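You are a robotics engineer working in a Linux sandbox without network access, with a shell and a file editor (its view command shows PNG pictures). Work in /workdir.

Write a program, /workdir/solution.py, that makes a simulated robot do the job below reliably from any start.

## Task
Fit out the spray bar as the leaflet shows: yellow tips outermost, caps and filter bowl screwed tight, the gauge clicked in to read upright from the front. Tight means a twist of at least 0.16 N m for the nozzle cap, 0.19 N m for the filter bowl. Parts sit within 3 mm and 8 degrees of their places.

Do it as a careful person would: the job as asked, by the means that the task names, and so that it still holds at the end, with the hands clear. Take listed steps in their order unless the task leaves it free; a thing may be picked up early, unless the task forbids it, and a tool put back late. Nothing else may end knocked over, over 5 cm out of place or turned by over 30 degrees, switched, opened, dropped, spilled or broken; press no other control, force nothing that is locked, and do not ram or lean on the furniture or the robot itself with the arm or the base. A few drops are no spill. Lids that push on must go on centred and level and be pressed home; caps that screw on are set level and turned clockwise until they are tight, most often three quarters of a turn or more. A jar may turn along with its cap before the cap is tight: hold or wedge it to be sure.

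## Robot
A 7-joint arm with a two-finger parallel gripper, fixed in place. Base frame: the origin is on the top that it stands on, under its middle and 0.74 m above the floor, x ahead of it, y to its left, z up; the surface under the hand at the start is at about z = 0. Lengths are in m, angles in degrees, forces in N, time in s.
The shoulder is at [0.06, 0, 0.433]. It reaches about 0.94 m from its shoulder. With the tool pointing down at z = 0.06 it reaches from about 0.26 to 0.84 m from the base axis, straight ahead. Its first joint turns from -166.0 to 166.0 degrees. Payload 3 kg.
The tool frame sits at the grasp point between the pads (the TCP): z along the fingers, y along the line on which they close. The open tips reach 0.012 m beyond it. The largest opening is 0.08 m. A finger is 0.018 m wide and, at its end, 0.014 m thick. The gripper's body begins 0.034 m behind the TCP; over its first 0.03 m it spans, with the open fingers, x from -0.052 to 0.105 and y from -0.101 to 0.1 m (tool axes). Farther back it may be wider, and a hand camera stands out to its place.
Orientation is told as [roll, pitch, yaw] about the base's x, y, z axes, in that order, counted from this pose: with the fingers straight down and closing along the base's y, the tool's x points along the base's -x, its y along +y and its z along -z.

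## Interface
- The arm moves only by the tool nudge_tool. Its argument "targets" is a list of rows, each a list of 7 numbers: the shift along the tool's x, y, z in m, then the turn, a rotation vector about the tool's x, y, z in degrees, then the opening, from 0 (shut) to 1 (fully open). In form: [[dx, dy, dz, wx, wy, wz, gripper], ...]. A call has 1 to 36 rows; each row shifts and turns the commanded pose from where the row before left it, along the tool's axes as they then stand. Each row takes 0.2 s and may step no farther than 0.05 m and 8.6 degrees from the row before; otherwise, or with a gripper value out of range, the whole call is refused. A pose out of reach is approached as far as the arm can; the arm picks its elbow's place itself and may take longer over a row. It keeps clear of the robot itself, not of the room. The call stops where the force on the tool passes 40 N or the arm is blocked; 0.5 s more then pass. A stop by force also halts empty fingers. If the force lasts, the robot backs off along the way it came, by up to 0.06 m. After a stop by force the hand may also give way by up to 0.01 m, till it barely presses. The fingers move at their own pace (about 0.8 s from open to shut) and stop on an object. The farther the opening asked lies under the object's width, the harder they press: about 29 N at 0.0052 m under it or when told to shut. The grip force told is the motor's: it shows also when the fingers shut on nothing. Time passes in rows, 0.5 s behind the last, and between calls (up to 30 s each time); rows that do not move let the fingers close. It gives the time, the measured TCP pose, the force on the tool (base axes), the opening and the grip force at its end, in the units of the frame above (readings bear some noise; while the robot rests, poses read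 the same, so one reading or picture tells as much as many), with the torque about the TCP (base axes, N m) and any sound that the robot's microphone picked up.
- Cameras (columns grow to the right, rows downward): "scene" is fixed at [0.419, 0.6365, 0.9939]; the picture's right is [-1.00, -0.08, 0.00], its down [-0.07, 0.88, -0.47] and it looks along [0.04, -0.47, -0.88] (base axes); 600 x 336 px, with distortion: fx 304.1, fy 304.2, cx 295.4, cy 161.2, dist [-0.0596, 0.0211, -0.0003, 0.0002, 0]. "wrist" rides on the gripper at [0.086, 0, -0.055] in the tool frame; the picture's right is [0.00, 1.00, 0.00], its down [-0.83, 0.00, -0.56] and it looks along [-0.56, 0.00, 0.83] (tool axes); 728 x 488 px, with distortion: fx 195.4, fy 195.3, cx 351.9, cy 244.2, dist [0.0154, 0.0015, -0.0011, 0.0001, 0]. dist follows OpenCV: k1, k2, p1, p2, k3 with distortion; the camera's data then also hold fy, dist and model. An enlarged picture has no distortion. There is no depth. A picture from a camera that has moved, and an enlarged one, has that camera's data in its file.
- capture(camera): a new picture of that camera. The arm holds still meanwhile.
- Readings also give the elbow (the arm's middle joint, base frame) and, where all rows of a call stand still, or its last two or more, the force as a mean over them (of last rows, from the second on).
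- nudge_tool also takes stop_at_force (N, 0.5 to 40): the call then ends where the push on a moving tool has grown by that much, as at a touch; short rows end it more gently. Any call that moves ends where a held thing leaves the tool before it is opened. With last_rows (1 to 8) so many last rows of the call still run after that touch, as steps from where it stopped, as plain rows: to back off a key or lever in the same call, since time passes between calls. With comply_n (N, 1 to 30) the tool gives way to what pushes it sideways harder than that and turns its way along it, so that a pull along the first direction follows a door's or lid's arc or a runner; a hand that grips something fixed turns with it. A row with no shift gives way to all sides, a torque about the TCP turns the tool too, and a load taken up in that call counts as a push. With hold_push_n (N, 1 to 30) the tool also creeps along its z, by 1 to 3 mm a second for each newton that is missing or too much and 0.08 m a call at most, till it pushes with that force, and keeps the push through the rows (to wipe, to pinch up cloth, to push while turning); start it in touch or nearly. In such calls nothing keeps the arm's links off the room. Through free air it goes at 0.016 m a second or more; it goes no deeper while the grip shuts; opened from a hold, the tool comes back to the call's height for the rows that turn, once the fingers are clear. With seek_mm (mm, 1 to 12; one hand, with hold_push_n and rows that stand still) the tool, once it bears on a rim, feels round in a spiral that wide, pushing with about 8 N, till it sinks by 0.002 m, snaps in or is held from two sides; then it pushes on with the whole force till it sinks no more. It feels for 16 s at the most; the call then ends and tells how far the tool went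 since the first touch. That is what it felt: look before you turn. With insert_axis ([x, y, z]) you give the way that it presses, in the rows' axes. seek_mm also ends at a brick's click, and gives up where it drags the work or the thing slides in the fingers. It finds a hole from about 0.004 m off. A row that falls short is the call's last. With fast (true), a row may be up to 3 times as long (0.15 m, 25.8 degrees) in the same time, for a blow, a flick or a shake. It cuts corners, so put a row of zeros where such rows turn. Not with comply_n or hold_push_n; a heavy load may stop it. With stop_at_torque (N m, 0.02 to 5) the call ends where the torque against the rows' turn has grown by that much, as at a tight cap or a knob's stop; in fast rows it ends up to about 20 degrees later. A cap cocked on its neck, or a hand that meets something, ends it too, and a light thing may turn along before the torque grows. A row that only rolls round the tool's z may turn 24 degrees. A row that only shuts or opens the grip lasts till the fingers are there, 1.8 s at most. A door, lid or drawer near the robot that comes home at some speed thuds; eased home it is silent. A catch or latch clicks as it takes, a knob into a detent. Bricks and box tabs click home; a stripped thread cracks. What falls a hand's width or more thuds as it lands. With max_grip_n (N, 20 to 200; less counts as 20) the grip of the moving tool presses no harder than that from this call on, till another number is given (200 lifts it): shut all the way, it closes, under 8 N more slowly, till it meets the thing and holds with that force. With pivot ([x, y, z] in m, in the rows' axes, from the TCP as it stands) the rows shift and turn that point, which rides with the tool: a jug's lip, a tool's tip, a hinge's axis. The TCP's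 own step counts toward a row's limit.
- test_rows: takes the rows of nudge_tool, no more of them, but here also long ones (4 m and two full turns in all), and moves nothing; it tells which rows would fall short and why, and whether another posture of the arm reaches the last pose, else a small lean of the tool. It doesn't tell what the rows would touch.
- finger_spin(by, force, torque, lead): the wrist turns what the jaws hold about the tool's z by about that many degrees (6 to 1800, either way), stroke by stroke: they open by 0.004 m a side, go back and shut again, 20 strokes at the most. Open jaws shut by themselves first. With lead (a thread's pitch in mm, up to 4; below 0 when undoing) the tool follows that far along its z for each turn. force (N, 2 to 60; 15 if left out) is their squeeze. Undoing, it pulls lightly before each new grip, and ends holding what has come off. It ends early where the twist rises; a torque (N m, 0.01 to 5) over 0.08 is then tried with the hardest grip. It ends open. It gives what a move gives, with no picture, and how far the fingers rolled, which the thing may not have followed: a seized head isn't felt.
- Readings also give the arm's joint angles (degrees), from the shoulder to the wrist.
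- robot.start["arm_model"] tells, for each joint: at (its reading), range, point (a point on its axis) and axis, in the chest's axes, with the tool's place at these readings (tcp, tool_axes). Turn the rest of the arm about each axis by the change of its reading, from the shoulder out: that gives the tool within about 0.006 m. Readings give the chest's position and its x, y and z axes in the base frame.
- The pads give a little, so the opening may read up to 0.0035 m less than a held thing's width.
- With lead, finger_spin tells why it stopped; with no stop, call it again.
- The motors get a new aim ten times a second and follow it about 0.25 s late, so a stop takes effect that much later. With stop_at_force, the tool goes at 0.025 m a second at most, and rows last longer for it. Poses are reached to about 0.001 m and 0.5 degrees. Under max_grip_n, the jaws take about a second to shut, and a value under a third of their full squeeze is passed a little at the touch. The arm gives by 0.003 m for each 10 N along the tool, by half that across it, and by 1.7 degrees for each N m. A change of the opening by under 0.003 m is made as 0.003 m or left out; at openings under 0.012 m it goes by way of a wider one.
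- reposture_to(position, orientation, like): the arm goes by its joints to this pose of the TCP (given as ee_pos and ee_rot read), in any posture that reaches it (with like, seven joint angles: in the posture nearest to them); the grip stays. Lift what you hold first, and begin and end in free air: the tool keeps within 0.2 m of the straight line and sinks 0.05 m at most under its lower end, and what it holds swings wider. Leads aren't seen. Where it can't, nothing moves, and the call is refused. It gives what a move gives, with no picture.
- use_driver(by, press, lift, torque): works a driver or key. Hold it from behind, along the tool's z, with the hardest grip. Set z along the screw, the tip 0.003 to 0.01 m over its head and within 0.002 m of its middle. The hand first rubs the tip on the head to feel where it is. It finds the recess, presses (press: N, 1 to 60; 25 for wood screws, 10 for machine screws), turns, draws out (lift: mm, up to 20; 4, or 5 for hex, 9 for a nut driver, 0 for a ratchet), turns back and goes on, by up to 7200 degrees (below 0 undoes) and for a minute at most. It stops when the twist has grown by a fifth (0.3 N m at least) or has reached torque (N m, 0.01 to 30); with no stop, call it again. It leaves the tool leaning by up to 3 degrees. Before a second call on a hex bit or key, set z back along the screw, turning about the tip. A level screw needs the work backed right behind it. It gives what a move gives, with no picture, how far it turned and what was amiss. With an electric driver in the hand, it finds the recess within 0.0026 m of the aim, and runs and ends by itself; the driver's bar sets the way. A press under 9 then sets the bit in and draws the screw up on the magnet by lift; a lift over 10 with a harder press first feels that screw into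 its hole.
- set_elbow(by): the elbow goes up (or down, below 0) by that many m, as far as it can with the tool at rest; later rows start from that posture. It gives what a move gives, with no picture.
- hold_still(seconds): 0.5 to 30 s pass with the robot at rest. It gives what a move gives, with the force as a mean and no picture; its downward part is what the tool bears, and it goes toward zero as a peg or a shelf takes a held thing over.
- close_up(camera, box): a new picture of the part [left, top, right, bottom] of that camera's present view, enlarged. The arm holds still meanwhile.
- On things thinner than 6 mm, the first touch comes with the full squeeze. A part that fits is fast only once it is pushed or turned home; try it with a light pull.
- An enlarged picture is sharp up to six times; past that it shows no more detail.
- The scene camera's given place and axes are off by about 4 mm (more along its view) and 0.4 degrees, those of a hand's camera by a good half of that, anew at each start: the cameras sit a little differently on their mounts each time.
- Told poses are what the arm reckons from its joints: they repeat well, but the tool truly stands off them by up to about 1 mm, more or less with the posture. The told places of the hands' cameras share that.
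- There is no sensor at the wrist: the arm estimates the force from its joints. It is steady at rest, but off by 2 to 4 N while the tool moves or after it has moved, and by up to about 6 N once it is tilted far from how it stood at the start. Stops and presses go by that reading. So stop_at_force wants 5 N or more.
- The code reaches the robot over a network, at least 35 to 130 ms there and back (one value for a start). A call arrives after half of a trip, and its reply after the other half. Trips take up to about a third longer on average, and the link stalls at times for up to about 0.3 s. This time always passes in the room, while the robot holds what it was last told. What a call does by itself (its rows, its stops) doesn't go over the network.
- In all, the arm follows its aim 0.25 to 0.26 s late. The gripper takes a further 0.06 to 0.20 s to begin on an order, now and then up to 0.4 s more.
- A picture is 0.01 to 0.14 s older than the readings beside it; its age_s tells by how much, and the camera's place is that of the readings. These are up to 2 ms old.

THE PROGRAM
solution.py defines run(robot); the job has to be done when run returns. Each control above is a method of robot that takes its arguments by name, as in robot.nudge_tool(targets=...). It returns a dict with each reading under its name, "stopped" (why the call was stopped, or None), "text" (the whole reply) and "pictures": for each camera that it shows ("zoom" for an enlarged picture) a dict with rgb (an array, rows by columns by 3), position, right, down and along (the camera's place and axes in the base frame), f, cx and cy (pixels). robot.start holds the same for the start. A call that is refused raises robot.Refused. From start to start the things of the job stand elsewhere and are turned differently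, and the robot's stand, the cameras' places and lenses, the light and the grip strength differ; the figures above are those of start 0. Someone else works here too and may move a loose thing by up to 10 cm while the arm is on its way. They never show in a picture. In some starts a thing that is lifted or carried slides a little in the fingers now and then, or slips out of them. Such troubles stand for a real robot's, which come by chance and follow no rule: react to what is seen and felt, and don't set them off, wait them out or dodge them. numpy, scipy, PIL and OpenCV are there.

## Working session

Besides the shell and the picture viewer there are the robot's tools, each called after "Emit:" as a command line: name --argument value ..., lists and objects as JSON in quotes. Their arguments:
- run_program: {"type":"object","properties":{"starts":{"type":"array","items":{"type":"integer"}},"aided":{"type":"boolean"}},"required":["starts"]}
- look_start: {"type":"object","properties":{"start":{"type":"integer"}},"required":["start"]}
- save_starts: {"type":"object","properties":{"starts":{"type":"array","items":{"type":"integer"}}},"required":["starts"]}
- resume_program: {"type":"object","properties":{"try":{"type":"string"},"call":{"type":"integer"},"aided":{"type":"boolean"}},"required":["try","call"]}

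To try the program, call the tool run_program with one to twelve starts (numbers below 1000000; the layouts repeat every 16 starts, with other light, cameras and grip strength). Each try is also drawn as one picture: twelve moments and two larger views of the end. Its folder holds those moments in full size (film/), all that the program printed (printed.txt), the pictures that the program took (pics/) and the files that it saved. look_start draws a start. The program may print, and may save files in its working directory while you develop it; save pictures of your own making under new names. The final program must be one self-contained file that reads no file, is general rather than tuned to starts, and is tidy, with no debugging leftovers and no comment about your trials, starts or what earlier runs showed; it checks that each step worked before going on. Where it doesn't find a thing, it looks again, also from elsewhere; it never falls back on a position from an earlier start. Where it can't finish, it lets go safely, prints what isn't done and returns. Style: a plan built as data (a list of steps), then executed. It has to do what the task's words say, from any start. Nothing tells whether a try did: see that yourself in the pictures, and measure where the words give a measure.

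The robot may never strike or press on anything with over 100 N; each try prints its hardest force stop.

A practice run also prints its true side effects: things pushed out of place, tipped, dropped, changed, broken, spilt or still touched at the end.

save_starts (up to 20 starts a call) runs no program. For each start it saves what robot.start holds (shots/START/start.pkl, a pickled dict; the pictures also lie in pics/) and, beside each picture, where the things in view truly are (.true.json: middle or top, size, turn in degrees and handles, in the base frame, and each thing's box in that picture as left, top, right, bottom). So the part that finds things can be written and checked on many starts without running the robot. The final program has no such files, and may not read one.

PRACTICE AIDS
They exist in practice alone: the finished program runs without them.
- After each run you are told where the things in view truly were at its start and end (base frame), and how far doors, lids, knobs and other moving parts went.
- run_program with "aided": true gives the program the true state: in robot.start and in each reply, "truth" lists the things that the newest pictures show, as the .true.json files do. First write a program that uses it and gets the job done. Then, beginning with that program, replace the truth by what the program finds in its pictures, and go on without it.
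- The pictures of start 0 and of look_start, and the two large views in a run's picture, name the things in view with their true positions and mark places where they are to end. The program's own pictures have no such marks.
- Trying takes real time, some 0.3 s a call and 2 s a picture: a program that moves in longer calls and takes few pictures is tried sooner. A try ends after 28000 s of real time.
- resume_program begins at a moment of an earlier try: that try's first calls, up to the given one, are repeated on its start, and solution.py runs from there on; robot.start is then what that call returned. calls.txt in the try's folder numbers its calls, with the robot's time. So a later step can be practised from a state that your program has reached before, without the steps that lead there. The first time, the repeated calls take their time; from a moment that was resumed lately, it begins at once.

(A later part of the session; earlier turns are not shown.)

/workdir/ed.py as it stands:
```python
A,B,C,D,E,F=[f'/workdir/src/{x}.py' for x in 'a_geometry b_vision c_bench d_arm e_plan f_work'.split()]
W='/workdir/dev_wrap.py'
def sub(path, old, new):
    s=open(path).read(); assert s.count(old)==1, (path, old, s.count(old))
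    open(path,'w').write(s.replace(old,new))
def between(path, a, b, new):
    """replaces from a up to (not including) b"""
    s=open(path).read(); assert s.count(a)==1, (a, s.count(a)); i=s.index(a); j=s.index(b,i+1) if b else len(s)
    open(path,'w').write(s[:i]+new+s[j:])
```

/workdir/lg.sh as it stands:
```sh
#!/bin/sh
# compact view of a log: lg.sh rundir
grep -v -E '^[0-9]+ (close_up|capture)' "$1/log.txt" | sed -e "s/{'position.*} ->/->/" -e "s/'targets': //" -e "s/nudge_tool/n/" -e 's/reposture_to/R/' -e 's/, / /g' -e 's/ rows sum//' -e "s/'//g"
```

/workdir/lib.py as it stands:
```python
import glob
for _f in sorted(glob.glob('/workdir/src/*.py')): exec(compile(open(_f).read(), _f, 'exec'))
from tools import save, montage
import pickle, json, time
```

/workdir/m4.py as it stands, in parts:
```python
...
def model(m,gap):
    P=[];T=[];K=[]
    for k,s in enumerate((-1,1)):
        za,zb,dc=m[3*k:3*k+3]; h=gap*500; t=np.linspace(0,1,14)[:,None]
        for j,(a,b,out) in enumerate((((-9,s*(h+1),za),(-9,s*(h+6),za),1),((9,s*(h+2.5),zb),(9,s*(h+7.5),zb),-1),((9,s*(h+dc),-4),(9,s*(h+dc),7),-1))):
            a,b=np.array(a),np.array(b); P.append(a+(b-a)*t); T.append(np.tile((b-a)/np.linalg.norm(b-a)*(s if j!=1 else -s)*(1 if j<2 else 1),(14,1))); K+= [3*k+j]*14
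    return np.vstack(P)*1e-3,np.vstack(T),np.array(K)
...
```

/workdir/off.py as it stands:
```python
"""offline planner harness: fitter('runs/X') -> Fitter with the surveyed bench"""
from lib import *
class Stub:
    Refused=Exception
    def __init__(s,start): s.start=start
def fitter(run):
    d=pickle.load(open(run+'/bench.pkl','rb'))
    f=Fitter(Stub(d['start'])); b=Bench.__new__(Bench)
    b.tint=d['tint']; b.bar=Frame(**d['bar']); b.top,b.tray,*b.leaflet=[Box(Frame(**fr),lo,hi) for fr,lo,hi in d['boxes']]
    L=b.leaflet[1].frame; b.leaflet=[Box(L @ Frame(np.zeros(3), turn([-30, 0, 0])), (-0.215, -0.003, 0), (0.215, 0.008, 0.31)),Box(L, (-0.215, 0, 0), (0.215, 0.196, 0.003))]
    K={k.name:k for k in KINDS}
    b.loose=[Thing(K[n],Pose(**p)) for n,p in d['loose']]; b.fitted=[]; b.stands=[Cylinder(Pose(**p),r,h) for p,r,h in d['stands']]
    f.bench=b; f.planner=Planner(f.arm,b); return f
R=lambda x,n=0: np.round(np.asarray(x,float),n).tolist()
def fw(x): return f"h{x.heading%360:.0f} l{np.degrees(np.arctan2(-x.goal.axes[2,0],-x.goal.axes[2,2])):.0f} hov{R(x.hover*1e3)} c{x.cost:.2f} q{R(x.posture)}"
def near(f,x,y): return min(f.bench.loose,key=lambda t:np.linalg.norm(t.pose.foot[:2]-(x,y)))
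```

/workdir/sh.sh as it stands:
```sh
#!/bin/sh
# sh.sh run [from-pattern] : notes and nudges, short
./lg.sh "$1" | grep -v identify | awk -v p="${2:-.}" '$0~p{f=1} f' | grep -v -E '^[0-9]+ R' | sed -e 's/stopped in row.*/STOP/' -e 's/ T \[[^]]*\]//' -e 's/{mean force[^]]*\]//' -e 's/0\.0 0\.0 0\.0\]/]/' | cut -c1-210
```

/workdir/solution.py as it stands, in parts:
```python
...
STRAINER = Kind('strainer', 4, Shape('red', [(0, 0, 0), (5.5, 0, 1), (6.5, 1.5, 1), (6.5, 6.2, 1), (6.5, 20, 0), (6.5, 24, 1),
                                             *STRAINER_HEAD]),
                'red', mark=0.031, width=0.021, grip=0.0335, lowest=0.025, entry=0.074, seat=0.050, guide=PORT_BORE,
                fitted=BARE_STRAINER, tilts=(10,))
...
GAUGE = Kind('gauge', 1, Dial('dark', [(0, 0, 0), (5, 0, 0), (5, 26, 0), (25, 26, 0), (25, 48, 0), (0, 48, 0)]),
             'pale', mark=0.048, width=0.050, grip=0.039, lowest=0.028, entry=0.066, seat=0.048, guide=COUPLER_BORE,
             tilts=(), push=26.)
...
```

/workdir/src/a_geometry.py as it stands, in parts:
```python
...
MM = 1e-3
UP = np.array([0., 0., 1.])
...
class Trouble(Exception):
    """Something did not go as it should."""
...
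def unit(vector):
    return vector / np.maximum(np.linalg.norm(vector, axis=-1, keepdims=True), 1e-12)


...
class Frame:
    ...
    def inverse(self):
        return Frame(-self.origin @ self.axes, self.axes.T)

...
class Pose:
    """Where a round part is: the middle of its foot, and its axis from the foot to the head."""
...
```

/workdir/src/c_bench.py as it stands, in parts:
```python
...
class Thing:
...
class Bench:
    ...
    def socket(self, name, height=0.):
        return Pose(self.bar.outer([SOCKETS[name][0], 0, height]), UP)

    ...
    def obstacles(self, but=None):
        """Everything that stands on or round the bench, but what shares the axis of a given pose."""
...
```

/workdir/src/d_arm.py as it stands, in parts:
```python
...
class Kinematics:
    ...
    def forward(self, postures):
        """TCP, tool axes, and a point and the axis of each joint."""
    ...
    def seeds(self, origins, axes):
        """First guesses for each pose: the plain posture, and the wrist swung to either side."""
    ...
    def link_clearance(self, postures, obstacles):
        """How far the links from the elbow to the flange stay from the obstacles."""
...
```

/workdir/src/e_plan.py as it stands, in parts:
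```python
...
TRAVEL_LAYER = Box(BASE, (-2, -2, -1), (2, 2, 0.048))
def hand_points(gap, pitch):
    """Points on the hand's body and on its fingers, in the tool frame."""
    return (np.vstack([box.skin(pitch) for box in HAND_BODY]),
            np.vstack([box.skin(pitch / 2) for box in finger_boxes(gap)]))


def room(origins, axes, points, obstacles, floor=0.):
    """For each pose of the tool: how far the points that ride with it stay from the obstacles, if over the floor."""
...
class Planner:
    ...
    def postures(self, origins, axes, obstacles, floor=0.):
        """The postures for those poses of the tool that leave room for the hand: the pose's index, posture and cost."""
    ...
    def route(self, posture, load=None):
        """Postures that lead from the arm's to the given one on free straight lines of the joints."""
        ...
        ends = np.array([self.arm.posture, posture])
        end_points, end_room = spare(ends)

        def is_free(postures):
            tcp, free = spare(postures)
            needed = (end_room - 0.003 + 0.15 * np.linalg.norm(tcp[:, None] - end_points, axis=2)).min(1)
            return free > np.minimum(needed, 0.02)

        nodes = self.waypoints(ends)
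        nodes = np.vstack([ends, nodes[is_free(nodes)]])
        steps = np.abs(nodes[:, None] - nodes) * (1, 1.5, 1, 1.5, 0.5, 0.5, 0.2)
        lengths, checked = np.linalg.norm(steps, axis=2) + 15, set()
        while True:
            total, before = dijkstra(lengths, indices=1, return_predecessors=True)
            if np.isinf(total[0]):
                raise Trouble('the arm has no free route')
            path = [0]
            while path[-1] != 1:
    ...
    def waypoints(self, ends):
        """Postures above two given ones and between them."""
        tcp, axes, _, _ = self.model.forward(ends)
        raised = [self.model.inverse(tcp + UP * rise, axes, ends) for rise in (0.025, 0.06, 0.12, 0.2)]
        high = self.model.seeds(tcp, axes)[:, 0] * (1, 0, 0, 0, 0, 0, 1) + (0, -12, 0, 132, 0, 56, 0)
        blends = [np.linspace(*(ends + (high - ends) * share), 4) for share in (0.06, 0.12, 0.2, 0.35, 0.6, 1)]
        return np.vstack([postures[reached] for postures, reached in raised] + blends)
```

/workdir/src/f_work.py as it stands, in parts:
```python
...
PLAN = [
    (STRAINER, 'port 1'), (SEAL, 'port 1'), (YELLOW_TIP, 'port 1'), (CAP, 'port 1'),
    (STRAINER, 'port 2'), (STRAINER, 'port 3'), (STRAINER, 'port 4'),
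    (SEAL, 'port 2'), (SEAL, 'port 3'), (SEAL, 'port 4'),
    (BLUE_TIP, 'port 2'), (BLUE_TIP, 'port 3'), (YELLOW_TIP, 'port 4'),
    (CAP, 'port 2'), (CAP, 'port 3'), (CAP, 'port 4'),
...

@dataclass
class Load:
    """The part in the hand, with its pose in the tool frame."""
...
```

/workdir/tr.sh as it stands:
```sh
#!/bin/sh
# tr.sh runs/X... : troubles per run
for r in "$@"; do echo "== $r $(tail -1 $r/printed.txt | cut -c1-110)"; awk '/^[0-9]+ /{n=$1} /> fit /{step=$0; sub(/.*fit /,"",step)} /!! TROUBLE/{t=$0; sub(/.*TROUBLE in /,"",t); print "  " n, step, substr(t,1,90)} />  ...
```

View /workdir/runs/032_start2/pics/000_scene.png

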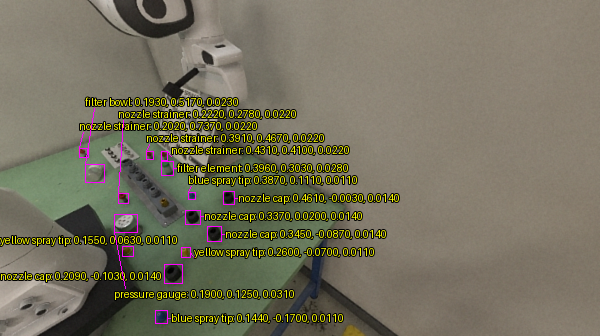

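```bash
cd /workdir && cat t22.py; python vw.py runs/030_start2 | cut -c1-1500; ./tr.sh runs/030_start*
```

```text
from off import *
def show(f,t):
    t0=time.time(); W=f.planner.grasps(t); print('grasps',len(W),round(time.time()-t0,1)); [print('  ',fw(w)) for w in W[:2]]
    if W and W[0].cost<3: return
    t0=time.time(); W=sorted(f.planner.pinches(t),key=lambda w:w.cost); print('pinches',len(W),round(time.time()-t0,1))
    if W: binds(f,t,W[0])
    for w in W[:3]: print('  ',fw(w),'roll',R(np.degrees(np.arcsin(w.goal.axes[2,1]))),'spare',R(1e3*f.planner.clearances(*(np.array([v]) for v in (w.goal.origin,w.goal.axes,w.lift,w.hover)),opening_for(t.kind,True),f.bench.obstacles()),1),"bite",R(1e3*bite(t,w.goal.origin[None],w.goal.axes[None]),1),R(t.pose.inner(w.goal).at(t.kind.waist.mean())*1e3,1))
def binds(f,t,w):
    b=f.bench; pts=np.vstack(hand_points(opening_for(t.kind,True),.004))
    nm=lambda o: 'stand' if o is STAND else 'top' if o is b.top else 'leaflet' if o in b.leaflet else f'cyl{R(o.pose.foot*1e3)}' if isinstance(o,Cylinder) else f'box{R(o.high*1e3)}'
    L=[]
    for o in [b.top]+b.obstacles():
        D=np.array([o.distance(w.goal.shifted(w.hover*s).outer(pts)) for s in np.linspace(0,1,9)]); k,i=np.unravel_index(D.argmin(),D.shape); L.append((R(D.min()*1e3,1),nm(o),int(k),R(pts[i]*1e3)))
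    print('    ',sorted(L)[:5])
if __name__=='__main__':
    f=fitter('runs/023_start1'); t=Thing(STRAINER,Pose(np.array([.747,-.488,0]),UP)); f.bench.loose.append(t); show(f,t)
    f=fitter('runs/023_start2'); t=near(f,.155,.063); t.pose.foot[:]=(.155,.063,0)
    f.bench.loose=[x for x in f.bench.loose if x is t or x.kind not in (STRAINER,SEAL,BLUE_TIP,YELLOW_TIP)]; show(f,t); show(f,near(f,.3,.1))
6:survey 11:survey 16:survey 20:look_at 42:sight_soc 44:sight_soc 48:look_at 80:sight_soc 82:sight_soc 84:sight_soc 86:sight_soc 88:sight_soc 92:look_at 106:sight_soc 110:take 120:look_clos 125:look_clos 131:measure_l 135:measure_l 137:look_clos 145:look_clos 150:take 152:look_clos 157:look_clos 163:measure_l 167:measure_l 169:look_clos 177:look_clos 182:take 184:look_clos 189:look_clos 195:measure_l 199:measure_l 201:look_clos 210:look_clos 215:take 217:look_clos 222:look_clos 228:measure_l 232:measure_l 234:look_clos 245:look_clos 249:take 251:look_clos 256:look_clos 262:measure_l 266:measure_l 268:look_clos 276:look_clos 281:take 283:look_clos 288:look_clos 294:measure_l 298:measure_l 300:look_clos 308:look_clos 313:take 315:look_clos 320:look_clos 326:measure_l 330:measure_l 332:look_clos 340:look_clos 345:take 347:look_clos 352:look_clos 358:measure_l 362:measure_l 364:look_clos 372:look_clos 377:take 379:look_clos 384:look_clos 390:measure_l 394:measure_l 396:look_clos 404:look_clos 409:take 411:look_clos 416:look_clos 422:measure_l 426:measure_l 428:look_clos 437:look_clos 442:take 444:look_clos 449:look_clos 455:measure_l 459:measure_l 461:look_clos 469:look_clos 474:take 476:look_clos 481:look_clos 487:measure_l 491:measure_l 493:look_clos 501:look_clos 506:take 508:look_clos 513:look_clos 521:look_at 525:look_at 531:take 533:look_clos 538:look_clos 546:look_at 550:look_at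 556:take 558:look_clos 563:look_clos 571:look_at 575:look_at 581:take 583:look_clos 588:look_cl
== runs/030_start2 Stopped because the fingers missed the yellow tip. Not done: yellow tip on port 4, cap on port 2, cap on port 
  516 (yellow tip port 4) take the fingers missed the yellow tip
     x16
== runs/030_start3 
  672 (filter bowl neck) set_down
  687 (filter bowl neck) take the arm has no free route
  699 (filter bowl neck) take the filter bowl is no longer where it was
     x2
  737 (filter bowl neck) set_down
== runs/030_start4 Stopped because the arm has no free route. Not done: strainer on port 3, strainer on port 4, seal on port 2, s
  201 (cap port 1) take the cap is no longer where it was
  292 REFUSED reposture_to {'position': [0.336, 0.067, 0.127], 'orientation': [-3.494, 4.306, 89.407], 'like': [18.546, 20.212, 15.412, 157.161, 104.187, -1
     x2
  307 (strainer port 3) put the strainer does not go into place
  308 (strainer port 3) put the arm has no free route
     x2
  310 (strainer port 3) set_down
  310 (strainer port 3) lower the arm has no free route
  311 (strainer port 3) set_down
  311 (strainer port 3) lower the arm has no free route
  312 (strainer port 3) set_down
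  312 (strainer port 3) lower the arm has no free route
  313 (strainer port 3) set_down
  313 (strainer port 3) lower the arm has no free route
  314 (strainer port 3) set_down
  314 (strainer port 3) lower the arm has no free route
  315 (strainer port 3) set_down
  315 (strainer port 3) lower the arm has no free route
  316 (strainer port 3) set_down
  316 (strainer port 3) lower the arm has no free route
  317 (strainer port 3) set_down
  317 (strainer port 3) lower the arm has no free route
  318 (strainer port 3) set_down
  318 (strainer port 3) lower the arm has no free route
  319 (strainer port 3) set_down
  319 (strainer port 3) lower the arm has no free route
  320 (strainer port 3) set_down
  320 (strainer port 3) lower the arm has no free route
  321 (strainer port 3) set_down
  321 (strainer port 3) lower the arm has no free route
  322 (strainer port 3) set_down
  322 (strainer port 3) lower the arm has no free route
  323 (strainer port 3) set_down
  323 (strainer port 3) lower the arm has no free route
== runs/030_start5 
  468 (blue tip port 2) put the blue tip does not go into place
     x3
  490 (blue tip port 2) set_down
  797 REFUSED reposture_to {'position': [0.378, -0.236, 0.204], 'orientation': [-9.032, 16.229, 25.266], 'like': [-47.421, 4.361, 12.8, 153.451, -42.818, 29
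  797 REFUSED reposture_to {'position': [0.434, -0.123, 0.181], 'orientation': [-1.981, -13.168, 30.366], 'like': [-47.911, 9.731, 34.5, 158.925, 45.891, 3.
     x2
== runs/030_start6 
  569 (cap port 3) set_down
  635 (cap port 4) set_down
     x2
  767 (filter bowl neck) set_down
  835 REFUSED reposture_to {'position': [0.379, -0.236, 0.204], 'orientation': [-9.031, 16.198, 25.325], 'like': [-47.43, 4.509, 12.806, 153.298, -42.837, 2
  835 REFUSED reposture_to {'position': [0.436, -0.126, 0.182], 'orientation': [-2.359, -13.307, 30.617], 'like': [-47.715, 9.604, 34.203, 158.699, 46.231, 
== runs/030_start7 
  200 (cap port 1) take the cap is no longer where it was
  497 (blue tip port 3) put the blue tip does not go into place
     x3
  524 (blue tip port 3) set_down
  584 (yellow tip port 4) take the fingers missed the yellow tip
     x2
  633 (yellow tip port 4) set_down
  819 (filter bowl neck) take the arm has no free route
  843 (filter bowl neck) set_down
     x2
```

```bash
cd /workdir && cp -r src src_bak4 && ./sh.sh runs/030_start4 | awk '$1>=285 && $1<=312 || /#/' | sed -n '/fit (strainer port 3)/,/set_down/p' | head -60; grep -E '^(29[0-9]|30[0-9]) reposture' runs/030_start4/log.txt | cut -c1-420
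```

```text
  # > fit (strainer port 3)
  # > search (strainer)
  # choose (strainer port 3) -> (strainerP[333.6 232.9 0.0] Way(at [334.2 232.9 38.4] h0 l-10 hov[0.0 0.0 72.0] c2.17 q[25.0 20.0 13.0 155.0 7.0 13.0 30.0])) 4.4s
  # > take (strainerP[333.6 232.9 0.0] Way(at [334.2 232.9 38.4] h0 l-10 hov[0.0 0.0 72.0] c2.17 q[25.0 20.0 13.0 155.0 7.0 13.0 30.0]))
  # notice 2 3 1 2 3 1 1 1
287 n {1 [0.0 0.0 0.0 ] g 0.0} -> 414.9 [0.3345 0.2328 0.0381] [0.1 10.0 0.2] F [0.2 -1.2 1.0] gap 0.0198 30.5   } 
288 n {1 [0.7 0.0 -3.9 ] g 0.0 stop_at_force: 18} -> 415.7 [0.3347 0.2326 0.0416] [0.1 10.0 0.2] F [-0.5 0.3 -0.1] gap 0.0198 30.2    
289 n {1 [0.0 0.0 0.0 ] g 0.0} -> 416.5 [0.3347 0.2327 0.0414] [0.1 10.0 0.2] F [-0.5 0.3 0.0] gap 0.0198 29.9   } 
290 n {4 [11.8 0.0 -66.9 ] g 0.0} -> 417.9 [0.3335 0.2325 0.1096] [0.1 10.0 0.2] F [0.7 2.3 -0.4] gap 0.0198 29.6    
  # measure_load like 0.90 d[0.2 0.0 0.2] P[-4.4 -0.0 33.9]ax[0.174 0.0 -0.985] lean -10.0 tilt 0.1 TRUE strainer d[-0.1 -0.5 0.3] tilt 0 yaw -68.0
  # way_to_socket (port 3) -> Way(at [299.8 34.5 84.2] h90 l-10 hov[0.0 10.0 40.0] c0.84 q[19.0 22.0 16.0 159.0 111.0 -15.0 -166.0]) 
  # > put (port 3 Way(at [299.8 34.5 84.2] h90 l-10 hov[0.0 10.0 40.0] c0.84 q[19.0 22.0 16.0 159.0 111.0 -15.0 -166.0]))
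  # measure_load like 0.89 d[0.6 -0.1 -0.1] P[-4.4 -0.0 33.9]ax[0.174 0.0 -0.985] lean -10.0 tilt 0.2 TRUE strainer d[0.1 -0.3 0.8] tilt 0 yaw 21.0
  # locate SdarkP[299.8 32.9 73.5]->(P[300.1 32.5 73.6] 1) TRUE none
301 n {2 [8.2 -0.2 13.6 ] g 0.0} -> 430.9 [0.2996 0.0344 0.1122] [-0.1 10.2 90.1] F [0.7 0.4 0.6] gap 0.0198 30.1    
302 n {9 [-4.4 0.0 24.6 ] g 0.0 stop_at_force: 7.0} -> 432.3 [0.2999 0.0342 0.1054] [-0.1 10.2 90.0] F [0.2 1.5 1.5] gap 0.0198 29.5 STOP
303 n {21 [-4.3 0.0 23.9 -0.1 -0.2 0.0] g 0.0 stop_at_force: 7.0} -> 436.8 [0.3001 0.0345 0.0873] [-0.1 10.2 90.0] F [-1.1 0.4 1.0] gap 0.0198 30.0 STOP
304 n {6 [-1.1 0.0 6.1 -0.1 -0.2 0.0] g 0.0 stop_at_force: 7.0} -> 437.9 [0.3 0.0344 0.0873] [-0.1 10.2 90.0] F [-2.5 0.4 -0.6] gap 0.0198 30.3 STOP
  # seat (F[300.1 34.0 84.2] h90.0) -> False 
305 n {5 [4.4 -0.0 -24.5 ] g 0.0 stop_at_force: 18} -> 439.5 [0.2995 0.0341 0.112] [-0.3 9.8 90.0] F [0.8 0.1 0.8] gap 0.0198 30.1    
306 n {1 [0.0 0.0 0.0 ] g 0.0} -> 440.3 [0.2996 0.0343 0.112] [-0.3 9.7 90.0] F [0.8 0.2 0.7] gap 0.0198 29.8   } 
307 n {1 [-7.7 -0.0 -13.6 ] g 0.0} -> 441.3 [0.3003 0.044 0.1246] [0.0 9.7 90.1] F [1.3 0.8 -0.5] gap 0.0198 29.6    
  # !! TROUBLE in put the strainer does not go into place
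  # > recover ()
308 hold_still {seconds: 2.0} -> 443.9 [0.2999 0.0438 0.1241] [0.1 9.8 90.1] F [0.7 0.5 -1.3] gap 0.0198 30.1   } 
  # way_to_socket (port 3) -> Way(at [300.1 31.4 84.2] h280 l-10 hov[2.0 -10.0 40.0] c0.89 q[-16.0 21.0 -5.0 159.0 -115.0 -12.0 -186.0]) 
  # > put (port 3 Way(at [300.1 31.4 84.2] h280 l-10 hov[2.0 -10.0 40.0] c0.89 q[-16.0 21.0 -5.0 159.0 -115.0 -12.0 -186.0]))
  # !! TROUBLE in put the arm has no free route
  # > recover ()
309 hold_still {seconds: 2.0} -> 448.1 [0.2999 0.0438 0.1241] [0.1 9.8 90.1] F [0.8 0.4 -1.3] gap 0.0198 30.3   } 
  # way_to_socket (port 3) -> Way(at [299.3 31.4 84.2] h250 l-10 hov[-3.0 -9.0 40.0] c1.08 q[-46.0 23.0 24.0 159.0 -137.0 -1.0 -136.0]) 
  # > put (port 3 Way(at [299.3 31.4 84.2] h250 l-10 hov[-3.0 -9.0 40.0] c1.08 q[-46.0 23.0 24.0 159.0 -137.0 -1.0 -136.0]))
  # !! TROUBLE in put the arm has no free route
  # > recover ()
310 hold_still {seconds: 2.0} -> 452.9 [0.2999 0.0438 0.1241] [0.1 9.8 90.1] F [0.6 0.4 -1.2] gap 0.0198 30.2   } 
  # way_to_socket (port 3) -> None 
  # > set_down ()
293 reposture_to {'position': [0.377, 0.17, 0.116], 'orientation': [4.954, -4.433, 44.532], 'like': [21.923, 20.356, 14.056, 156.131, 55.894, 0.934, -65.604]} -> 422.7 [0.3768, 0.1694, 0.1157] [4.9, -4.5, 44.6] F [1.3, -0.1, 0.2] T [0.07, 0.26, 0.25] gap 0.0198 30.3    [22.4, 20.4, 13.6, 156.0, 56.4, 1.0, -66.0]
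294 reposture_to {'position': [0.37, 0.116, 0.12], 'orientation': [-2.487, -3.808, 67.048], 'like': [20.473, 20.306, 14.506, 156.581, 80.294, -5.066, -113.504]} -> 424.6 [0.37, 0.1161, 0.1195] [-2.2, -3.6, 67.0] F [-0.4, 1.1, 0.2] T [-0.05, 0.06, 0.14] gap 0.0198 30.0    [19.0, 20.2, 15.4, 157.6, 75.1, -5.3, -108.9]
295 reposture_to {'position': [0.336, 0.067, 0.127], 'orientation': [-3.494, 4.306, 89.407], 'like': [18.546, 20.212, 15.412, 157.161, 104.187, -11.133, -161.008]} -> 426.4 [0.3365, 0.0664, 0.1268] [-3.5, 4.3, 89.4] F [2.1, 0.4, -0.6] T [0.19, 0.13, 0.01] gap 0.0198 29.7    [16.4, 19.8, 17.7, 159.2, 96.1, -11.5, -152.7]
296 reposture_to {'position': [0.3, 0.044, 0.124], 'orientation': [0.0, 10.032, 90.0], 'like': [19.059, 22.268, 16.396, 158.767, 110.837, -15.418, -166.212]} -> 427.4 [0.2998, 0.0446, 0.124] [-0.1, 10.2, 90.0] F [1.6, -0.3, 0.6] T [0.04, 0.15, 0.07] gap 0.0198 29.9    [15.3, 22.5, 20.4, 160.0, 105.7, -16.8, -160.9]
```

```bash
cd /workdir && ./sh.sh runs/030_start3 'fit .filter bowl' | sed -n '1,/fit (gauge/p' | cut -c1-230 | head -90
```

```text
  # > fit (filter bowl neck)
  # > search (filter bowl)
  # choose (filter bowl neck) -> (filter bowlP[410.2 -141.2 24.4]ax[0.045 -0.998 -0.054] Way(at [412.1 -182.7 25.3] h273 l-28 hov[0.0 0.0 59.0] c0.90 q[-72.0 36.0 32.0 141.0 3.0 28.0 43.0])) 
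  # > take (filter bowlP[410.2 -141.2 24.4]ax[0.045 -0.998 -0.054] Way(at [412.1 -182.7 25.3] h273 l-28 hov[0.0 0.0 59.0] c0.90 q[-72.0 36.0 32.0 141.0 3.0 28.0 43.0]))
654 n {1 [0.0 0.0 0.0 ] g 57.8} -> 1159.8 [0.537 -0.2975 0.1261] [-0.1 -29.4 -80.0] F [0.7 -1.2 0.1] gap 0.0578 0.0   } 
  # notice 0 0 0 0 0 0 1 1
  # locate SpaleP[410.2 -141.2 24.4]ax[0.045 -0.998 -0.054]->(P[409.9 -140.7 25.6]ax[0.046 -0.997 -0.056] 1) TRUE bowl d[-0.3 0.1 -0.9] tilt 93 yaw -87.0
662 n {1 [1.0 -0.2 -0.7 0.0 0.0 -0.0] g 57.8} -> 1168.5 [0.4115 -0.1815 0.0846] [-0.2 27.8 -87.4] F [0.2 -2.6 -3.8] gap 0.0578 0.0    
663 n {6 [-25.6 0.0 48.2 ] g 57.8 stop_at_force: 10} -> 1171.2 [0.4117 -0.1821 0.0304] [-0.2 27.8 -87.4] F [-0.2 -3.7 -2.7] gap 0.0578 0.1    
664 n {1 [-1.9 0.0 3.5 ] g 57.8 stop_at_force: 10} -> 1172.0 [0.4116 -0.1822 0.0261] [-0.2 27.8 -87.4] F [0.2 -3.1 -2.4] gap 0.0578 0.1    
  # locate SpaleP[409.9 -140.7 25.6]ax[0.046 -0.997 -0.056]->(P[410.2 -140.7 25.7]ax[0.045 -0.998 -0.047] 1) TRUE bowl d[-0.6 0.1 -1.3] tilt 93 yaw -87.0
667 n {1 [0.0 0.0 0.0 ] g 0.0} -> 1174.7 [0.4116 -0.1822 0.0259] [0.0 28.2 -87.3] F [0.3 -3.1 -2.4] gap 0.0421 35.3   } 
668 n {1 [1.4 0.0 -2.6 ] g 0.0 stop_at_force: 18} -> 1175.4 [0.4116 -0.1822 0.0286] [0.0 28.1 -87.3] F [0.7 -2.1 -3.7] gap 0.0421 35.3    
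669 n {1 [0.0 0.0 0.0 ] g 0.0} -> 1176.2 [0.4116 -0.1821 0.0285] [0.0 28.2 -87.3] F [0.6 -1.9 -3.4] gap 0.0421 34.8   } 
670 n {3 [25.6 0.0 -48.2 ] g 0.0} -> 1177.4 [0.4118 -0.1824 0.0835] [0.0 28.2 -87.3] F [0.1 -2.4 -2.3] gap 0.0421 34.9    
  # measure_load like 0.99 d[0.4 0.7 -0.5] P[36.6 0.0 19.9]ax[-0.906 -0.0 -0.424] lean 64.9 tilt 93.0 TRUE bowl d[-0.3 0.2 -1.4] tilt 93 yaw -80.0
  # way_to_socket (neck) -> None 
  # > set_down ()
  # > lower (Way(at [430.4 -143.8 25.9] h340 l-25 hov[0.0 0.0 72.0] c0.01 q[-20.0 29.0 -1.0 136.0 -0.0 40.0 -1.0]) [0.42 -0.14 0.0])
  # measure_load like 1.00 d[-0.0 0.1 -0.1] P[36.6 0.0 19.9]ax[-0.906 -0.0 -0.424] lean 64.9 tilt 89.8 TRUE bowl d[-0.2 0.1 -0.9] tilt 90 yaw 80.0
677 n {7 [-28.0 0.0 59.8 ] g 0.0 stop_at_force: 10} -> 1186.4 [0.4299 -0.1439 0.0317] [-0.2 24.9 -20.4] F [0.6 -3.6 -1.8] gap 0.0421 35.0    
678 n {4 [-3.0 0.0 6.3 ] g 0.0 stop_at_force: 6} -> 1187.8 [0.4305 -0.1441 0.0269] [-0.2 25.1 -20.4] F [0.8 -4.2 2.2] gap 0.0421 34.6    
679 n {1 [0.0 0.0 0.0 ] g 57.8} -> 1189.2 [0.4304 -0.1441 0.027] [-0.2 25.0 -20.4] F [1.0 -4.0 -1.5] gap 0.058 0.1   } 
680 n {1 [2.1 -0.0 -4.5 ] g 57.8} -> 1190.0 [0.4306 -0.1443 0.0295] [-0.2 25.0 -20.4] F [0.9 -3.8 -2.5] gap 0.058 0.1    
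681 n {1 [1.1 0.1 -2.1 -0.0 0.1 -0.0] g 57.8} -> 1190.8 [0.4302 -0.1441 0.0324] [-0.2 25.0 -20.4] F [0.1 -3.3 -3.3] gap 0.058 0.0    
682 n {4 [28.0 -0.2 -59.8 ] g 57.8} -> 1192.2 [0.4302 -0.144 0.0985] [-0.2 25.0 -20.4] F [-1.3 -2.9 -4.5] gap 0.058 0.0    
  # notice 0 0 0 0 0 0 1 1
  # > search (filter bowl)
  # choose (filter bowl neck) -> (filter bowlP[367.4 135.8 23.5]ax[-0.999 -0.041 -0.025] Way(at [325.8 134.1 25.5] h2 l28 hov[0.0 0.0 58.0] c2.53 q[126.0 62.0 -47.0 157.0 153.0 29.0 -62.0])) 
  # > take (filter bowlP[367.4 135.8 23.5]ax[-0.999 -0.041 -0.025] Way(at [325.8 134.1 25.5] h2 l28 hov[0.0 0.0 58.0] c2.53 q[126.0 62.0 -47.0 157.0 153.0 29.0 -62.0]))
687 n {1 [0.0 0.0 0.0 ] g 57.8} -> 1195.8 [0.4304 -0.1441 0.0983] [-0.2 25.0 -20.4] F [-1.3 -2.7 -4.4] gap 0.058 0.0   } 
  # !! TROUBLE in take the arm has no free route
  # > recover ()
688 hold_still {seconds: 2.0} -> 1198.5 [0.4304 -0.1441 0.0983] [-0.2 25.0 -20.4] F [-1.0 -2.6 -4.4] gap 0.058 0.0   } 
  # > look_at ([0.43 -0.144 0.098] 0.22)
690 n {1 [0.0 0.0 0.0 ] g 80.0} -> 1201.0 [0.4304 -0.1441 0.2198] [0.2 15.0 -21.1] F [0.5 -2.8 -3.0] gap 0.08 0.1   } 
  # notice 0 0 0 0 0 0 1 1
  # > search (filter bowl)
  # choose (filter bowl neck) -> (filter bowlP[367.4 135.8 23.5]ax[-0.999 -0.041 -0.025] Way(at [324.9 134.0 24.7] h182 l-48 hov[0.0 0.0 58.0] c2.35 q[-4.0 32.0 30.0 167.0 -152.0 68.0 -9.0])) 
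  # > take (filter bowlP[367.4 135.8 23.5]ax[-0.999 -0.041 -0.025] Way(at [324.9 134.0 24.7] h182 l-48 hov[0.0 0.0 58.0] c2.35 q[-4.0 32.0 30.0 167.0 -152.0 68.0 -9.0]))
693 n {1 [0.0 0.0 0.0 ] g 57.8} -> 1203.8 [0.4304 -0.1441 0.2197] [0.2 15.0 -21.1] F [0.3 -2.7 -2.9] gap 0.058 0.1   } 
  # notice 0 0 0 0 0 0 1 1
  # locate SpaleP[367.4 135.8 23.5]ax[-0.999 -0.041 -0.025]->(P[373.9 133.2 23.5]ax[-0.999 -0.037 -0.026] 0.025) TRUE none
  # !! TROUBLE in take the filter bowl is no longer where it was
  # > recover ()
700 hold_still {seconds: 2.0} -> 1213.9 [0.325 0.1338 0.0831] [0.1 47.9 -177.8] F [-1.3 0.5 0.4] gap 0.058 0.0   } 
  # > look_at ([0.325 0.134 0.083] 0.22)
702 n {1 [0.0 0.0 0.0 ] g 80.0} -> 1219.3 [0.3816 0.1623 0.2195] [0.1 15.1 26.8] F [-0.2 -2.3 -4.2] gap 0.08 0.2   } 
  # notice 0 0 0 0 0 0 1 1
  # > search (filter bowl)
  # choose (filter bowl neck) -> (filter bowlP[394.0 -130.7 25.1]ax[0.93 -0.361 -0.065] Way(at [432.9 -145.8 25.3] h159 l32 hov[0.0 0.0 58.0] c0.36 q[-21.0 34.0 -0.0 129.0 -0.0 49.0 -180.0])) 
  # > take (filter bowlP[394.0 -130.7 25.1]ax[0.93 -0.361 -0.065] Way(at [432.9 -145.8 25.3] h159 l32 hov[0.0 0.0 58.0] c0.36 q[-21.0 34.0 -0.0 129.0 -0.0 49.0 -180.0]))
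707 n {1 [0.0 0.0 0.0 ] g 57.8} -> 1223.6 [0.3816 0.1623 0.2195] [0.1 15.1 26.8] F [-0.2 -2.2 -4.3] gap 0.058 0.0   } 
  # notice 0 0 0 0 0 0 1 1
  # locate SpaleP[394.0 -130.7 25.1]ax[0.93 -0.361 -0.065]->(P[383.5 -124.0 25.2]ax[0.938 -0.34 -0.066] 0.128) TRUE none
  # !! TROUBLE in take the filter bowl is no longer where it was
  # > recover ()
713 hold_still {seconds: 2.0} -> 1233.6 [0.4326 -0.1457 0.0835] [0.2 -31.8 158.8] F [0.0 -3.6 -3.7] gap 0.058 0.0   } 
  # > look_at ([0.433 -0.146 0.084] 0.22)
715 n {1 [0.0 0.0 0.0 ] g 80.0} -> 1239.8 [0.433 -0.1457 0.2197] [0.1 15.1 -21.3] F [0.1 -1.8 -2.5] gap 0.08 0.1   } 
  # notice 0 0 0 0 0 0 1 1
  # > search (filter bowl)
  # choose (filter bowl neck) -> (filter bowlP[314.5 -115.6 23.8]ax[0.999 0.021 -0.04] Way(at [356.2 -114.7 25.0] h181 l32 hov[0.0 0.0 59.0] c0.40 q[-4.0 28.0 -11.0 146.0 -6.0 38.0 -191.0])) 
  # > take (filter bowlP[314.5 -115.6 23.8]ax[0.999 0.021 -0.04] Way(at [356.2 -114.7 25.0] h181 l32 hov[0.0 0.0 59.0] c0.40 q[-4.0 28.0 -11.0 146.0 -6.0 38.0 -191.0]))
720 n {1 [0.0 0.0 0.0 ] g 57.8} -> 1244.1 [0.433 -0.1457 0.2197] [0.1 15.1 -21.3] F [0.0 -1.7 -2.5] gap 0.058 0.0   } 
  # notice 0 0 0 0 0 0 1 1
  # locate SpaleP[314.5 -115.6 23.8]ax[0.999 0.021 -0.04]->(P[317.1 -115.7 24.2]ax[0.998 0.022 -0.051] 0.908) TRUE bowl d[-2.6 0.0 0.4] tilt 93 yaw 95.0
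726 n {1 [2.2 0.1 -1.4 -0.0 -0.0 -0.1] g 57.8} -> 1252.6 [0.3585 -0.1147 0.0837] [0.2 -32.0 -179.1] F [-0.3 -1.4 -4.1] gap 0.058 0.1    
727 n {6 [29.0 0.0 46.4 ] g 57.8 stop_at_force: 10} -> 1255.3 [0.3585 -0.1145 0.029] [0.2 -32.0 -179.1] F [0.0 -1.1 -2.6] gap 0.058 0.1    
728 n {1 [2.1 0.0 3.4 ] g 57.8 stop_at_force: 10} -> 1256.1 [0.359 -0.1147 0.0255] [0.2 -32.0 -179.1] F [0.0 -2.0 -2.6] gap 0.058 0.0    
  # locate SpaleP[317.1 -115.7 24.2]ax[0.998 0.022 -0.051]->(P[315.5 -116.7 22.7]ax[0.999 0.039 -0.024] 0.692) TRUE bowl d[-1.0 0.6 1.0] tilt 93 yaw 95.0
731 n {1 [-1.1 0.3 1.2 -0.5 0.0 -0.8] g 57.8 stop_at_force: 10} -> 1258.1 [0.3575 -0.1151 0.025] [0.2 -32.0 -177.8] F [1.4 -1.2 -3.0] gap 0.058 0.1    
732 n {1 [0.0 0.0 0.0 ] g 0.0} -> 1259.8 [0.3577 -0.1152 0.0249] [0.2 -32.0 -177.8] F [1.2 -1.4 -2.7] gap 0.0413 34.8   } 
733 n {1 [-2.3 0.0 -3.7 ] g 0.0 stop_at_force: 18} -> 1260.5 [0.3571 -0.115 0.029] [0.2 -32.0 -177.8] F [1.4 -1.5 -4.3] gap 0.0413 34.5    
734 n {1 [0.0 0.0 0.0 ] g 0.0} -> 1261.3 [0.3573 -0.1151 0.0289] [0.2 -32.0 -177.8] F [0.9 -1.3 -4.4] gap 0.0413 34.4   } 
735 n {3 [-29.0 0.0 -46.4 ] g 0.0} -> 1262.5 [0.3569 -0.1151 0.0836] [0.2 -31.9 -177.8] F [1.0 -3.4 -4.6] gap 0.0411 34.8    
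  # measure_load like 0.55 d[1.2 0.1 0.1] P[-34.8 0.0 24.4]ax[0.858 0.0 -0.513] lean -59.1 tilt 91.1 TRUE bowl d[-0.8 0.6 0.3] tilt 92 yaw 93.0
  # way_to_socket (neck) -> None 
  # > set_down ()
  # > lower (Way(at [362.9 -121.1 42.4] h340 l-59 hov[0.0 0.0 72.0] c0.01 q[-20.0 37.0 -1.0 124.0 -1.0 78.0 -1.0]) [0.36 -0.12 0.0])
  # measure_load like 1.00 d[-0.2 0.5 -0.3] P[-34.8 0.0 24.4]ax[0.858 0.0 -0.513] lean -59.1 tilt 0.2 TRUE bowl d[0.3 -0.8 -1.4] tilt 1 yaw -154.0
742 n {7 [-56.7 0.0 33.9 ] g 0.0 stop_at_force: 10} -> 1274.6 [0.3631 -0.1213 0.048] [0.5 59.1 -19.4] F [2.0 -3.4 -3.3] gap 0.0411 34.9    
743 n {4 [-6.0 0.0 3.6 ] g 0.0 stop_at_force: 6} -> 1276.1 [0.3629 -0.121 0.0443] [0.5 59.1 -19.3] F [2.3 -3.1 -2.5] gap 0.0411 35.2 STOP
744 n {1 [0.0 0.0 0.0 ] g 57.8} -> 1277.3 [0.3629 -0.121 0.0442] [0.5 59.1 -19.3] F [2.2 -3.0 -3.3] gap 0.058 0.1   } 
745 n {1 [3.6 0.0 -2.1 ] g 57.8} -> 1278.0 [0.3631 -0.1211 0.0487] [0.5 59.1 -19.3] F [1.4 -3.3 -2.6] gap 0.058 0.0    
746 n {4 [56.6 0.3 -33.9 ] g 57.8} -> 1279.4 [0.3625 -0.1207 0.1148] [0.5 59.1 -19.3] F [1.5 -3.6 -4.6] gap 0.058 0.0    
  # notice 0 0 0 0 0 0 1 1
  # > search (filter bowl)
  # choose (filter bowl neck) -> (filter bowlP[362.1 -119.2 0.9] Way(at [362.1 -119.2 44.3] h340 l-0 hov[0.0 0.0 71.0] c0.30 q[-21.0 17.0 0.0 165.0 0.0 -3.0 -2.0])) 4.1s
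  # > take (filter bowlP[362.1 -119.2 0.9] Way(at [362.1 -119.2 44.3] h340 l-0 hov[0.0 0.0 71.0] c0.30 q[-21.0 17.0 0.0 165.0 0.0 -3.0 -2.0]))
```

```bash
cd /workdir && cat > t30.py <<'EOF'
from off import *
f=fitter('runs/030_start4'); a=f.arm; b=f.bench
b.fitted=[Thing(k,b.socket(s,k.seat),s) for k,s in PLAN[:5]]
b.loose.remove(near(f,.333,.233))
a.posture=np.array([15.3,22.5,20.4,160,105.7,-16.8,-160.9]); a.gap=.02
load=Load(STRAINER,Pose(np.array([-4.4,0,33.9])*MM,unit(np.array([.174,0,-.985]))))
P=f.planner
pts=np.vstack([*hand_points(a.gap,.03),load.points]); obs=b.obstacles()
def spare(q):
    tcp,axes,_,_=P.model.forward(q); return R(tcp*1e3),R(room(tcp,axes,pts,obs+[TRAVEL_LAYER])*1e3,1),R(P.model.link_clearance(q,obs+[b.top])*1e3,1)
print(P.model.low,P.model.high)
for goal in ([-16,21,-5,159,-115,-12,-186],[-20,29,-1,136,0,40,-1]):
    ends=np.array([a.posture,goal],float); print(spare(ends))
    W=P.waypoints(ends)
    for q,*r in zip(R(W),*spare(W)): print('  ',q,r)
    try: print(P.route(np.array(goal,float),load.points))
    except Trouble as t: print(t)
EOF
python t30.py | head -40
```

```text
[-164.  -99. -164.    6. -164.  -33. -209.] [164.  99. 164. 174. 164. 179. 119.]
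([[300.0, 44.0, 124.0], [303.0, 23.0, 127.0]], [15.9, 18.6], [74.9, 77.8])
   [3.0, 20.0, 31.0, 158.0, 119.0, -21.0, -177.0] [[300.0, 44.0, 149.0], 40.8, 77.9]
   [3.0, 17.0, -21.0, 158.0, -123.0, -19.0, -174.0] [[303.0, 23.0, 152.0], 43.6, 76.5]
   [-11.0, 15.0, 42.0, 156.0, 133.0, -26.0, -195.0] [[300.0, 44.0, 184.0], 47.3, 79.6]
   [17.0, 12.0, -33.0, 156.0, -137.0, -24.0, -156.0] [[303.0, 23.0, 187.0], 47.8, 78.1]
   [15.0, 20.0, 19.0, 158.0, 99.0, -12.0, -156.0] [[335.0, 67.0, 126.0], 24.7, 78.5]
   [5.0, 20.0, 11.0, 158.0, 30.0, -11.0, -161.0] [[456.0, 65.0, 137.0], 1.9, 78.0]
   [-5.0, 19.0, 3.0, 158.0, -39.0, -9.0, -165.0] [[450.0, 70.0, 140.0], 2.6, 80.6]
   [-15.0, 19.0, -5.0, 157.0, -108.0, -8.0, -170.0] [[343.0, 9.0, 129.0], 32.4, 81.1]
   [15.0, 18.0, 18.0, 157.0, 93.0, -8.0, -151.0] [[368.0, 88.0, 134.0], 43.7, 82.3]
   [5.0, 18.0, 11.0, 156.0, 28.0, -7.0, -152.0] [[470.0, 74.0, 149.0], -5.4, 70.9]
   [-4.0, 17.0, 3.0, 156.0, -36.0, -5.0, -153.0] [[468.0, 60.0, 151.0], -5.0, 72.5]
   [-13.0, 17.0, -4.0, 156.0, -101.0, -4.0, -153.0] [[381.0, -4.0, 137.0], 45.7, 84.6]
   [14.0, 16.0, 16.0, 154.0, 85.0, -2.0, -145.0] [[409.0, 116.0, 150.0], 25.5, 87.4]
   [6.0, 15.0, 10.0, 154.0, 26.0, -1.0, -140.0] [[487.0, 84.0, 167.0], -5.2, 63.6]
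   [-3.0, 15.0, 3.0, 154.0, -33.0, 0.0, -136.0] [[489.0, 48.0, 169.0], -3.2, 63.1]
   [-12.0, 14.0, -4.0, 154.0, -92.0, 2.0, -132.0] [[428.0, -22.0, 153.0], 28.2, 89.6]
   [14.0, 10.0, 13.0, 150.0, 69.0, 9.0, -132.0] [[469.0, 158.0, 195.0], -4.1, 89.3]
   [6.0, 10.0, 8.0, 150.0, 21.0, 10.0, -119.0] [[515.0, 99.0, 208.0], -5.3, 58.0]
   [-1.0, 10.0, 2.0, 150.0, -27.0, 11.0, -105.0] [[523.0, 32.0, 208.0], -5.3, 55.2]
   [-8.0, 9.0, -3.0, 150.0, -75.0, 12.0, -91.0] [[497.0, -50.0, 200.0], -2.5, 75.8]
   [12.0, 2.0, 8.0, 143.0, 42.0, 27.0, -112.0] [[524.0, 186.0, 289.0], 26.2, 106.9]
   [7.0, 2.0, 5.0, 143.0, 13.0, 28.0, -82.0] [[545.0, 107.0, 288.0], 7.7, 106.4]
   [2.0, 1.0, 1.0, 143.0, -17.0, 28.0, -53.0] [[556.0, 24.0, 290.0], -2.5, 105.6]
   [-3.0, 1.0, -2.0, 143.0, -46.0, 29.0, -23.0] [[557.0, -61.0, 295.0], -2.2, 102.9]
   [10.0, -12.0, 0.0, 132.0, 0.0, 56.0, -80.0] [[543.0, 89.0, 438.0], 50.0, 108.4]
   [9.0, -12.0, 0.0, 132.0, 0.0, 56.0, -25.0] [[545.0, 75.0, 438.0], 50.0, 106.0]
   [7.0, -12.0, 0.0, 132.0, 0.0, 56.0, 30.0] [[547.0, 61.0, 438.0], 50.0, 104.1]
   [5.0, -12.0, 0.0, 132.0, 0.0, 56.0, 85.0] [[549.0, 47.0, 438.0], 40.5, 102.6]
the arm has no free route
([[300.0, 44.0, 124.0], [430.0, -144.0, 95.0]], [15.9, -4.4], [74.9, 42.4])
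   [3.0, 20.0, 31.0, 158.0, 119.0, -21.0, -177.0] [[300.0, 44.0, 149.0], 40.8, 77.9]
   [-20.0, 25.0, -1.0, 137.0, -0.0, 43.0, -1.0] [[430.0, -144.0, 120.0], -1.1, 50.4]
   [-11.0, 15.0, 42.0, 156.0, 133.0, -26.0, -195.0] [[300.0, 44.0, 184.0], 47.3, 79.6]
   [-20.0, 19.0, -1.0, 138.0, -0.0, 47.0, -1.0] [[430.0, -144.0, 155.0], 16.4, 63.0]
   [-20.0, 10.0, -1.0, 139.0, -0.0, 56.0, -1.0] [[430.0, -144.0, 215.0], 46.4, 87.4]
   [-20.0, 0.0, -1.0, 137.0, -1.0, 67.0, -1.0] [[430.0, -144.0, 295.0], 50.0, 112.8]
   [15.0, 20.0, 19.0, 158.0, 99.0, -12.0, -156.0] [[335.0, 67.0, 126.0], 24.7, 78.5]
   [3.0, 22.0, 12.0, 151.0, 66.0, 5.0, -104.0] [[436.0, 62.0, 111.0], -5.1, 63.9]
```

```bash
cd /workdir && cat > e1.py <<'EOF'
from ed import *
between(E,"        nodes = self.waypoints(ends)\n",None,'''        for scatter in (0, 25, 70):
            nodes = self.waypoints(ends, scatter)
            nodes = np.vstack([ends, nodes[is_free(nodes)]])
            path = shortest_path(nodes, is_free)
            if path:
                return nodes[path[1:]]
        raise Trouble('the arm has no free route')

    def waypoints(self, ends, scatter):
        """Postures above two given ones and between them, and a number that are scattered round each."""
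        tcp, axes, _, _ = self.model.forward(ends)
        raised = [self.model.inverse(tcp + UP * rise, axes, ends) for rise in (0.025, 0.06, 0.12, 0.2)]
        high = self.model.seeds(tcp, axes)[:, 0] * (1, 0, 0, 0, 0, 0, 1) + (0, -12, 0, 132, 0, 56, 0)
        blends = [np.linspace(*(ends + (high - ends) * share), 4) for share in (0.06, 0.12, 0.2, 0.35, 0.6, 1)]
        blends += [ends + (high - ends) * (0, share, 0, share, 0, 0, 0) for share in (0.5, 1)]
        blends += list(ends + (high - ends) * self.chance.random((scatter, 2, 7)) + self.chance.normal(0, 15, (scatter, 2, 7)))
        nodes = np.vstack([postures[reached] for postures, reached in raised] + blends)
        return np.clip(nodes, self.model.low + 3, self.model.high - 3)
''')
sub(E,'''@dataclass
class Way:''','''def shortest_path(postures, is_free):
    """The indices that lead from the first posture to the second on free straight lines, or None."""
    steps = np.abs(postures[:, None] - postures) * (1, 1.5, 1, 1.5, 0.5, 0.5, 0.2)
    lengths, checked = np.linalg.norm(steps, axis=2) + 15, set()
    for _ in range(400):
        total, before = dijkstra(lengths, indices=1, return_predecessors=True)
        if np.isinf(total[0]):
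            break
        path = [0]
        while path[-1] != 1:
            path.append(before[path[-1]])
        for a, b in set(zip(path, path[1:])) - checked:
            line = np.linspace(postures[a], postures[b], int(np.abs(postures[a] - postures[b]).max() / 2) + 3)
            if not (is_free(line[3::6]).all() and is_free(line).all()):
                lengths[a, b] = lengths[b, a] = np.inf
                break
            checked.add((a, b))
        else:
            return path
    return None


@dataclass
class Way:''')
sub(E,"is_free(line[3::6])","is_free(line[::6])")
EOF
python e1.py; cat > t30.py <<'EOF'
from off import *
f=fitter('runs/030_start4'); a=f.arm; b=f.bench
b.fitted=[Thing(k,b.socket(s,k.seat),s) for k,s in PLAN[:5]]
b.loose.remove(near(f,.333,.233))
a.posture=np.array([15.3,22.5,20.4,160,105.7,-16.8,-160.9]); a.gap=.02
load=Load(STRAINER,Pose(np.array([-4.4,0,33.9])*MM,unit(np.array([.174,0,-.985]))))
P=f.planner
for goal in ([-16,21,-5,159,-115,-12,-186],[-46,23,24,159,-137,-1,-136],[25,20,13,155,7,13,30]):
    t0=time.time()
    try: print(R(P.route(np.array(goal,float),load.points)))
    except Trouble as t: print(t)
    print(time.time()-t0)
f=fitter('runs/030_start3'); a=f.arm; b=f.bench; b.loose=[t for t in b.loose if t.kind is GAUGE]
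b.fitted=[Thing(k,b.socket(s,k.seat),s) for k,s in PLAN[:17]]
a.posture=np.array([-20.0,29.0,-1.0,136.0,-0.0,40.0,-1.0]); a.gap=.058
t0=time.time()
try: print(R(f.planner.route(np.array([126.0,62.0,-47.0,157.0,153.0,29.0,-62.0]))))
except Trouble as t: print(t)
print(time.time()-t0)
EOF
python t30.py
```

```text
[[-23.0, 6.0, -13.0, 165.0, 20.0, 1.0, -66.0], [-16.0, 21.0, -5.0, 159.0, -115.0, -12.0, -186.0]]
1.184492588043213
[[15.0, -12.0, 20.0, 132.0, 106.0, -17.0, -161.0], [-28.0, -4.0, 16.0, 158.0, -155.0, -26.0, -104.0], [-46.0, 23.0, 24.0, 159.0, -137.0, -1.0, -136.0]]
0.7786049842834473
[[15.0, 20.0, 19.0, 158.0, 99.0, -12.0, -156.0], [25.0, 20.0, 13.0, 155.0, 7.0, 13.0, 30.0]]
0.1735692024230957
[[65.0, 37.0, -86.0, 143.0, 65.0, 81.0, -38.0], [126.0, 62.0, -47.0, 157.0, 153.0, 29.0, -62.0]]
0.3905606269836426
```

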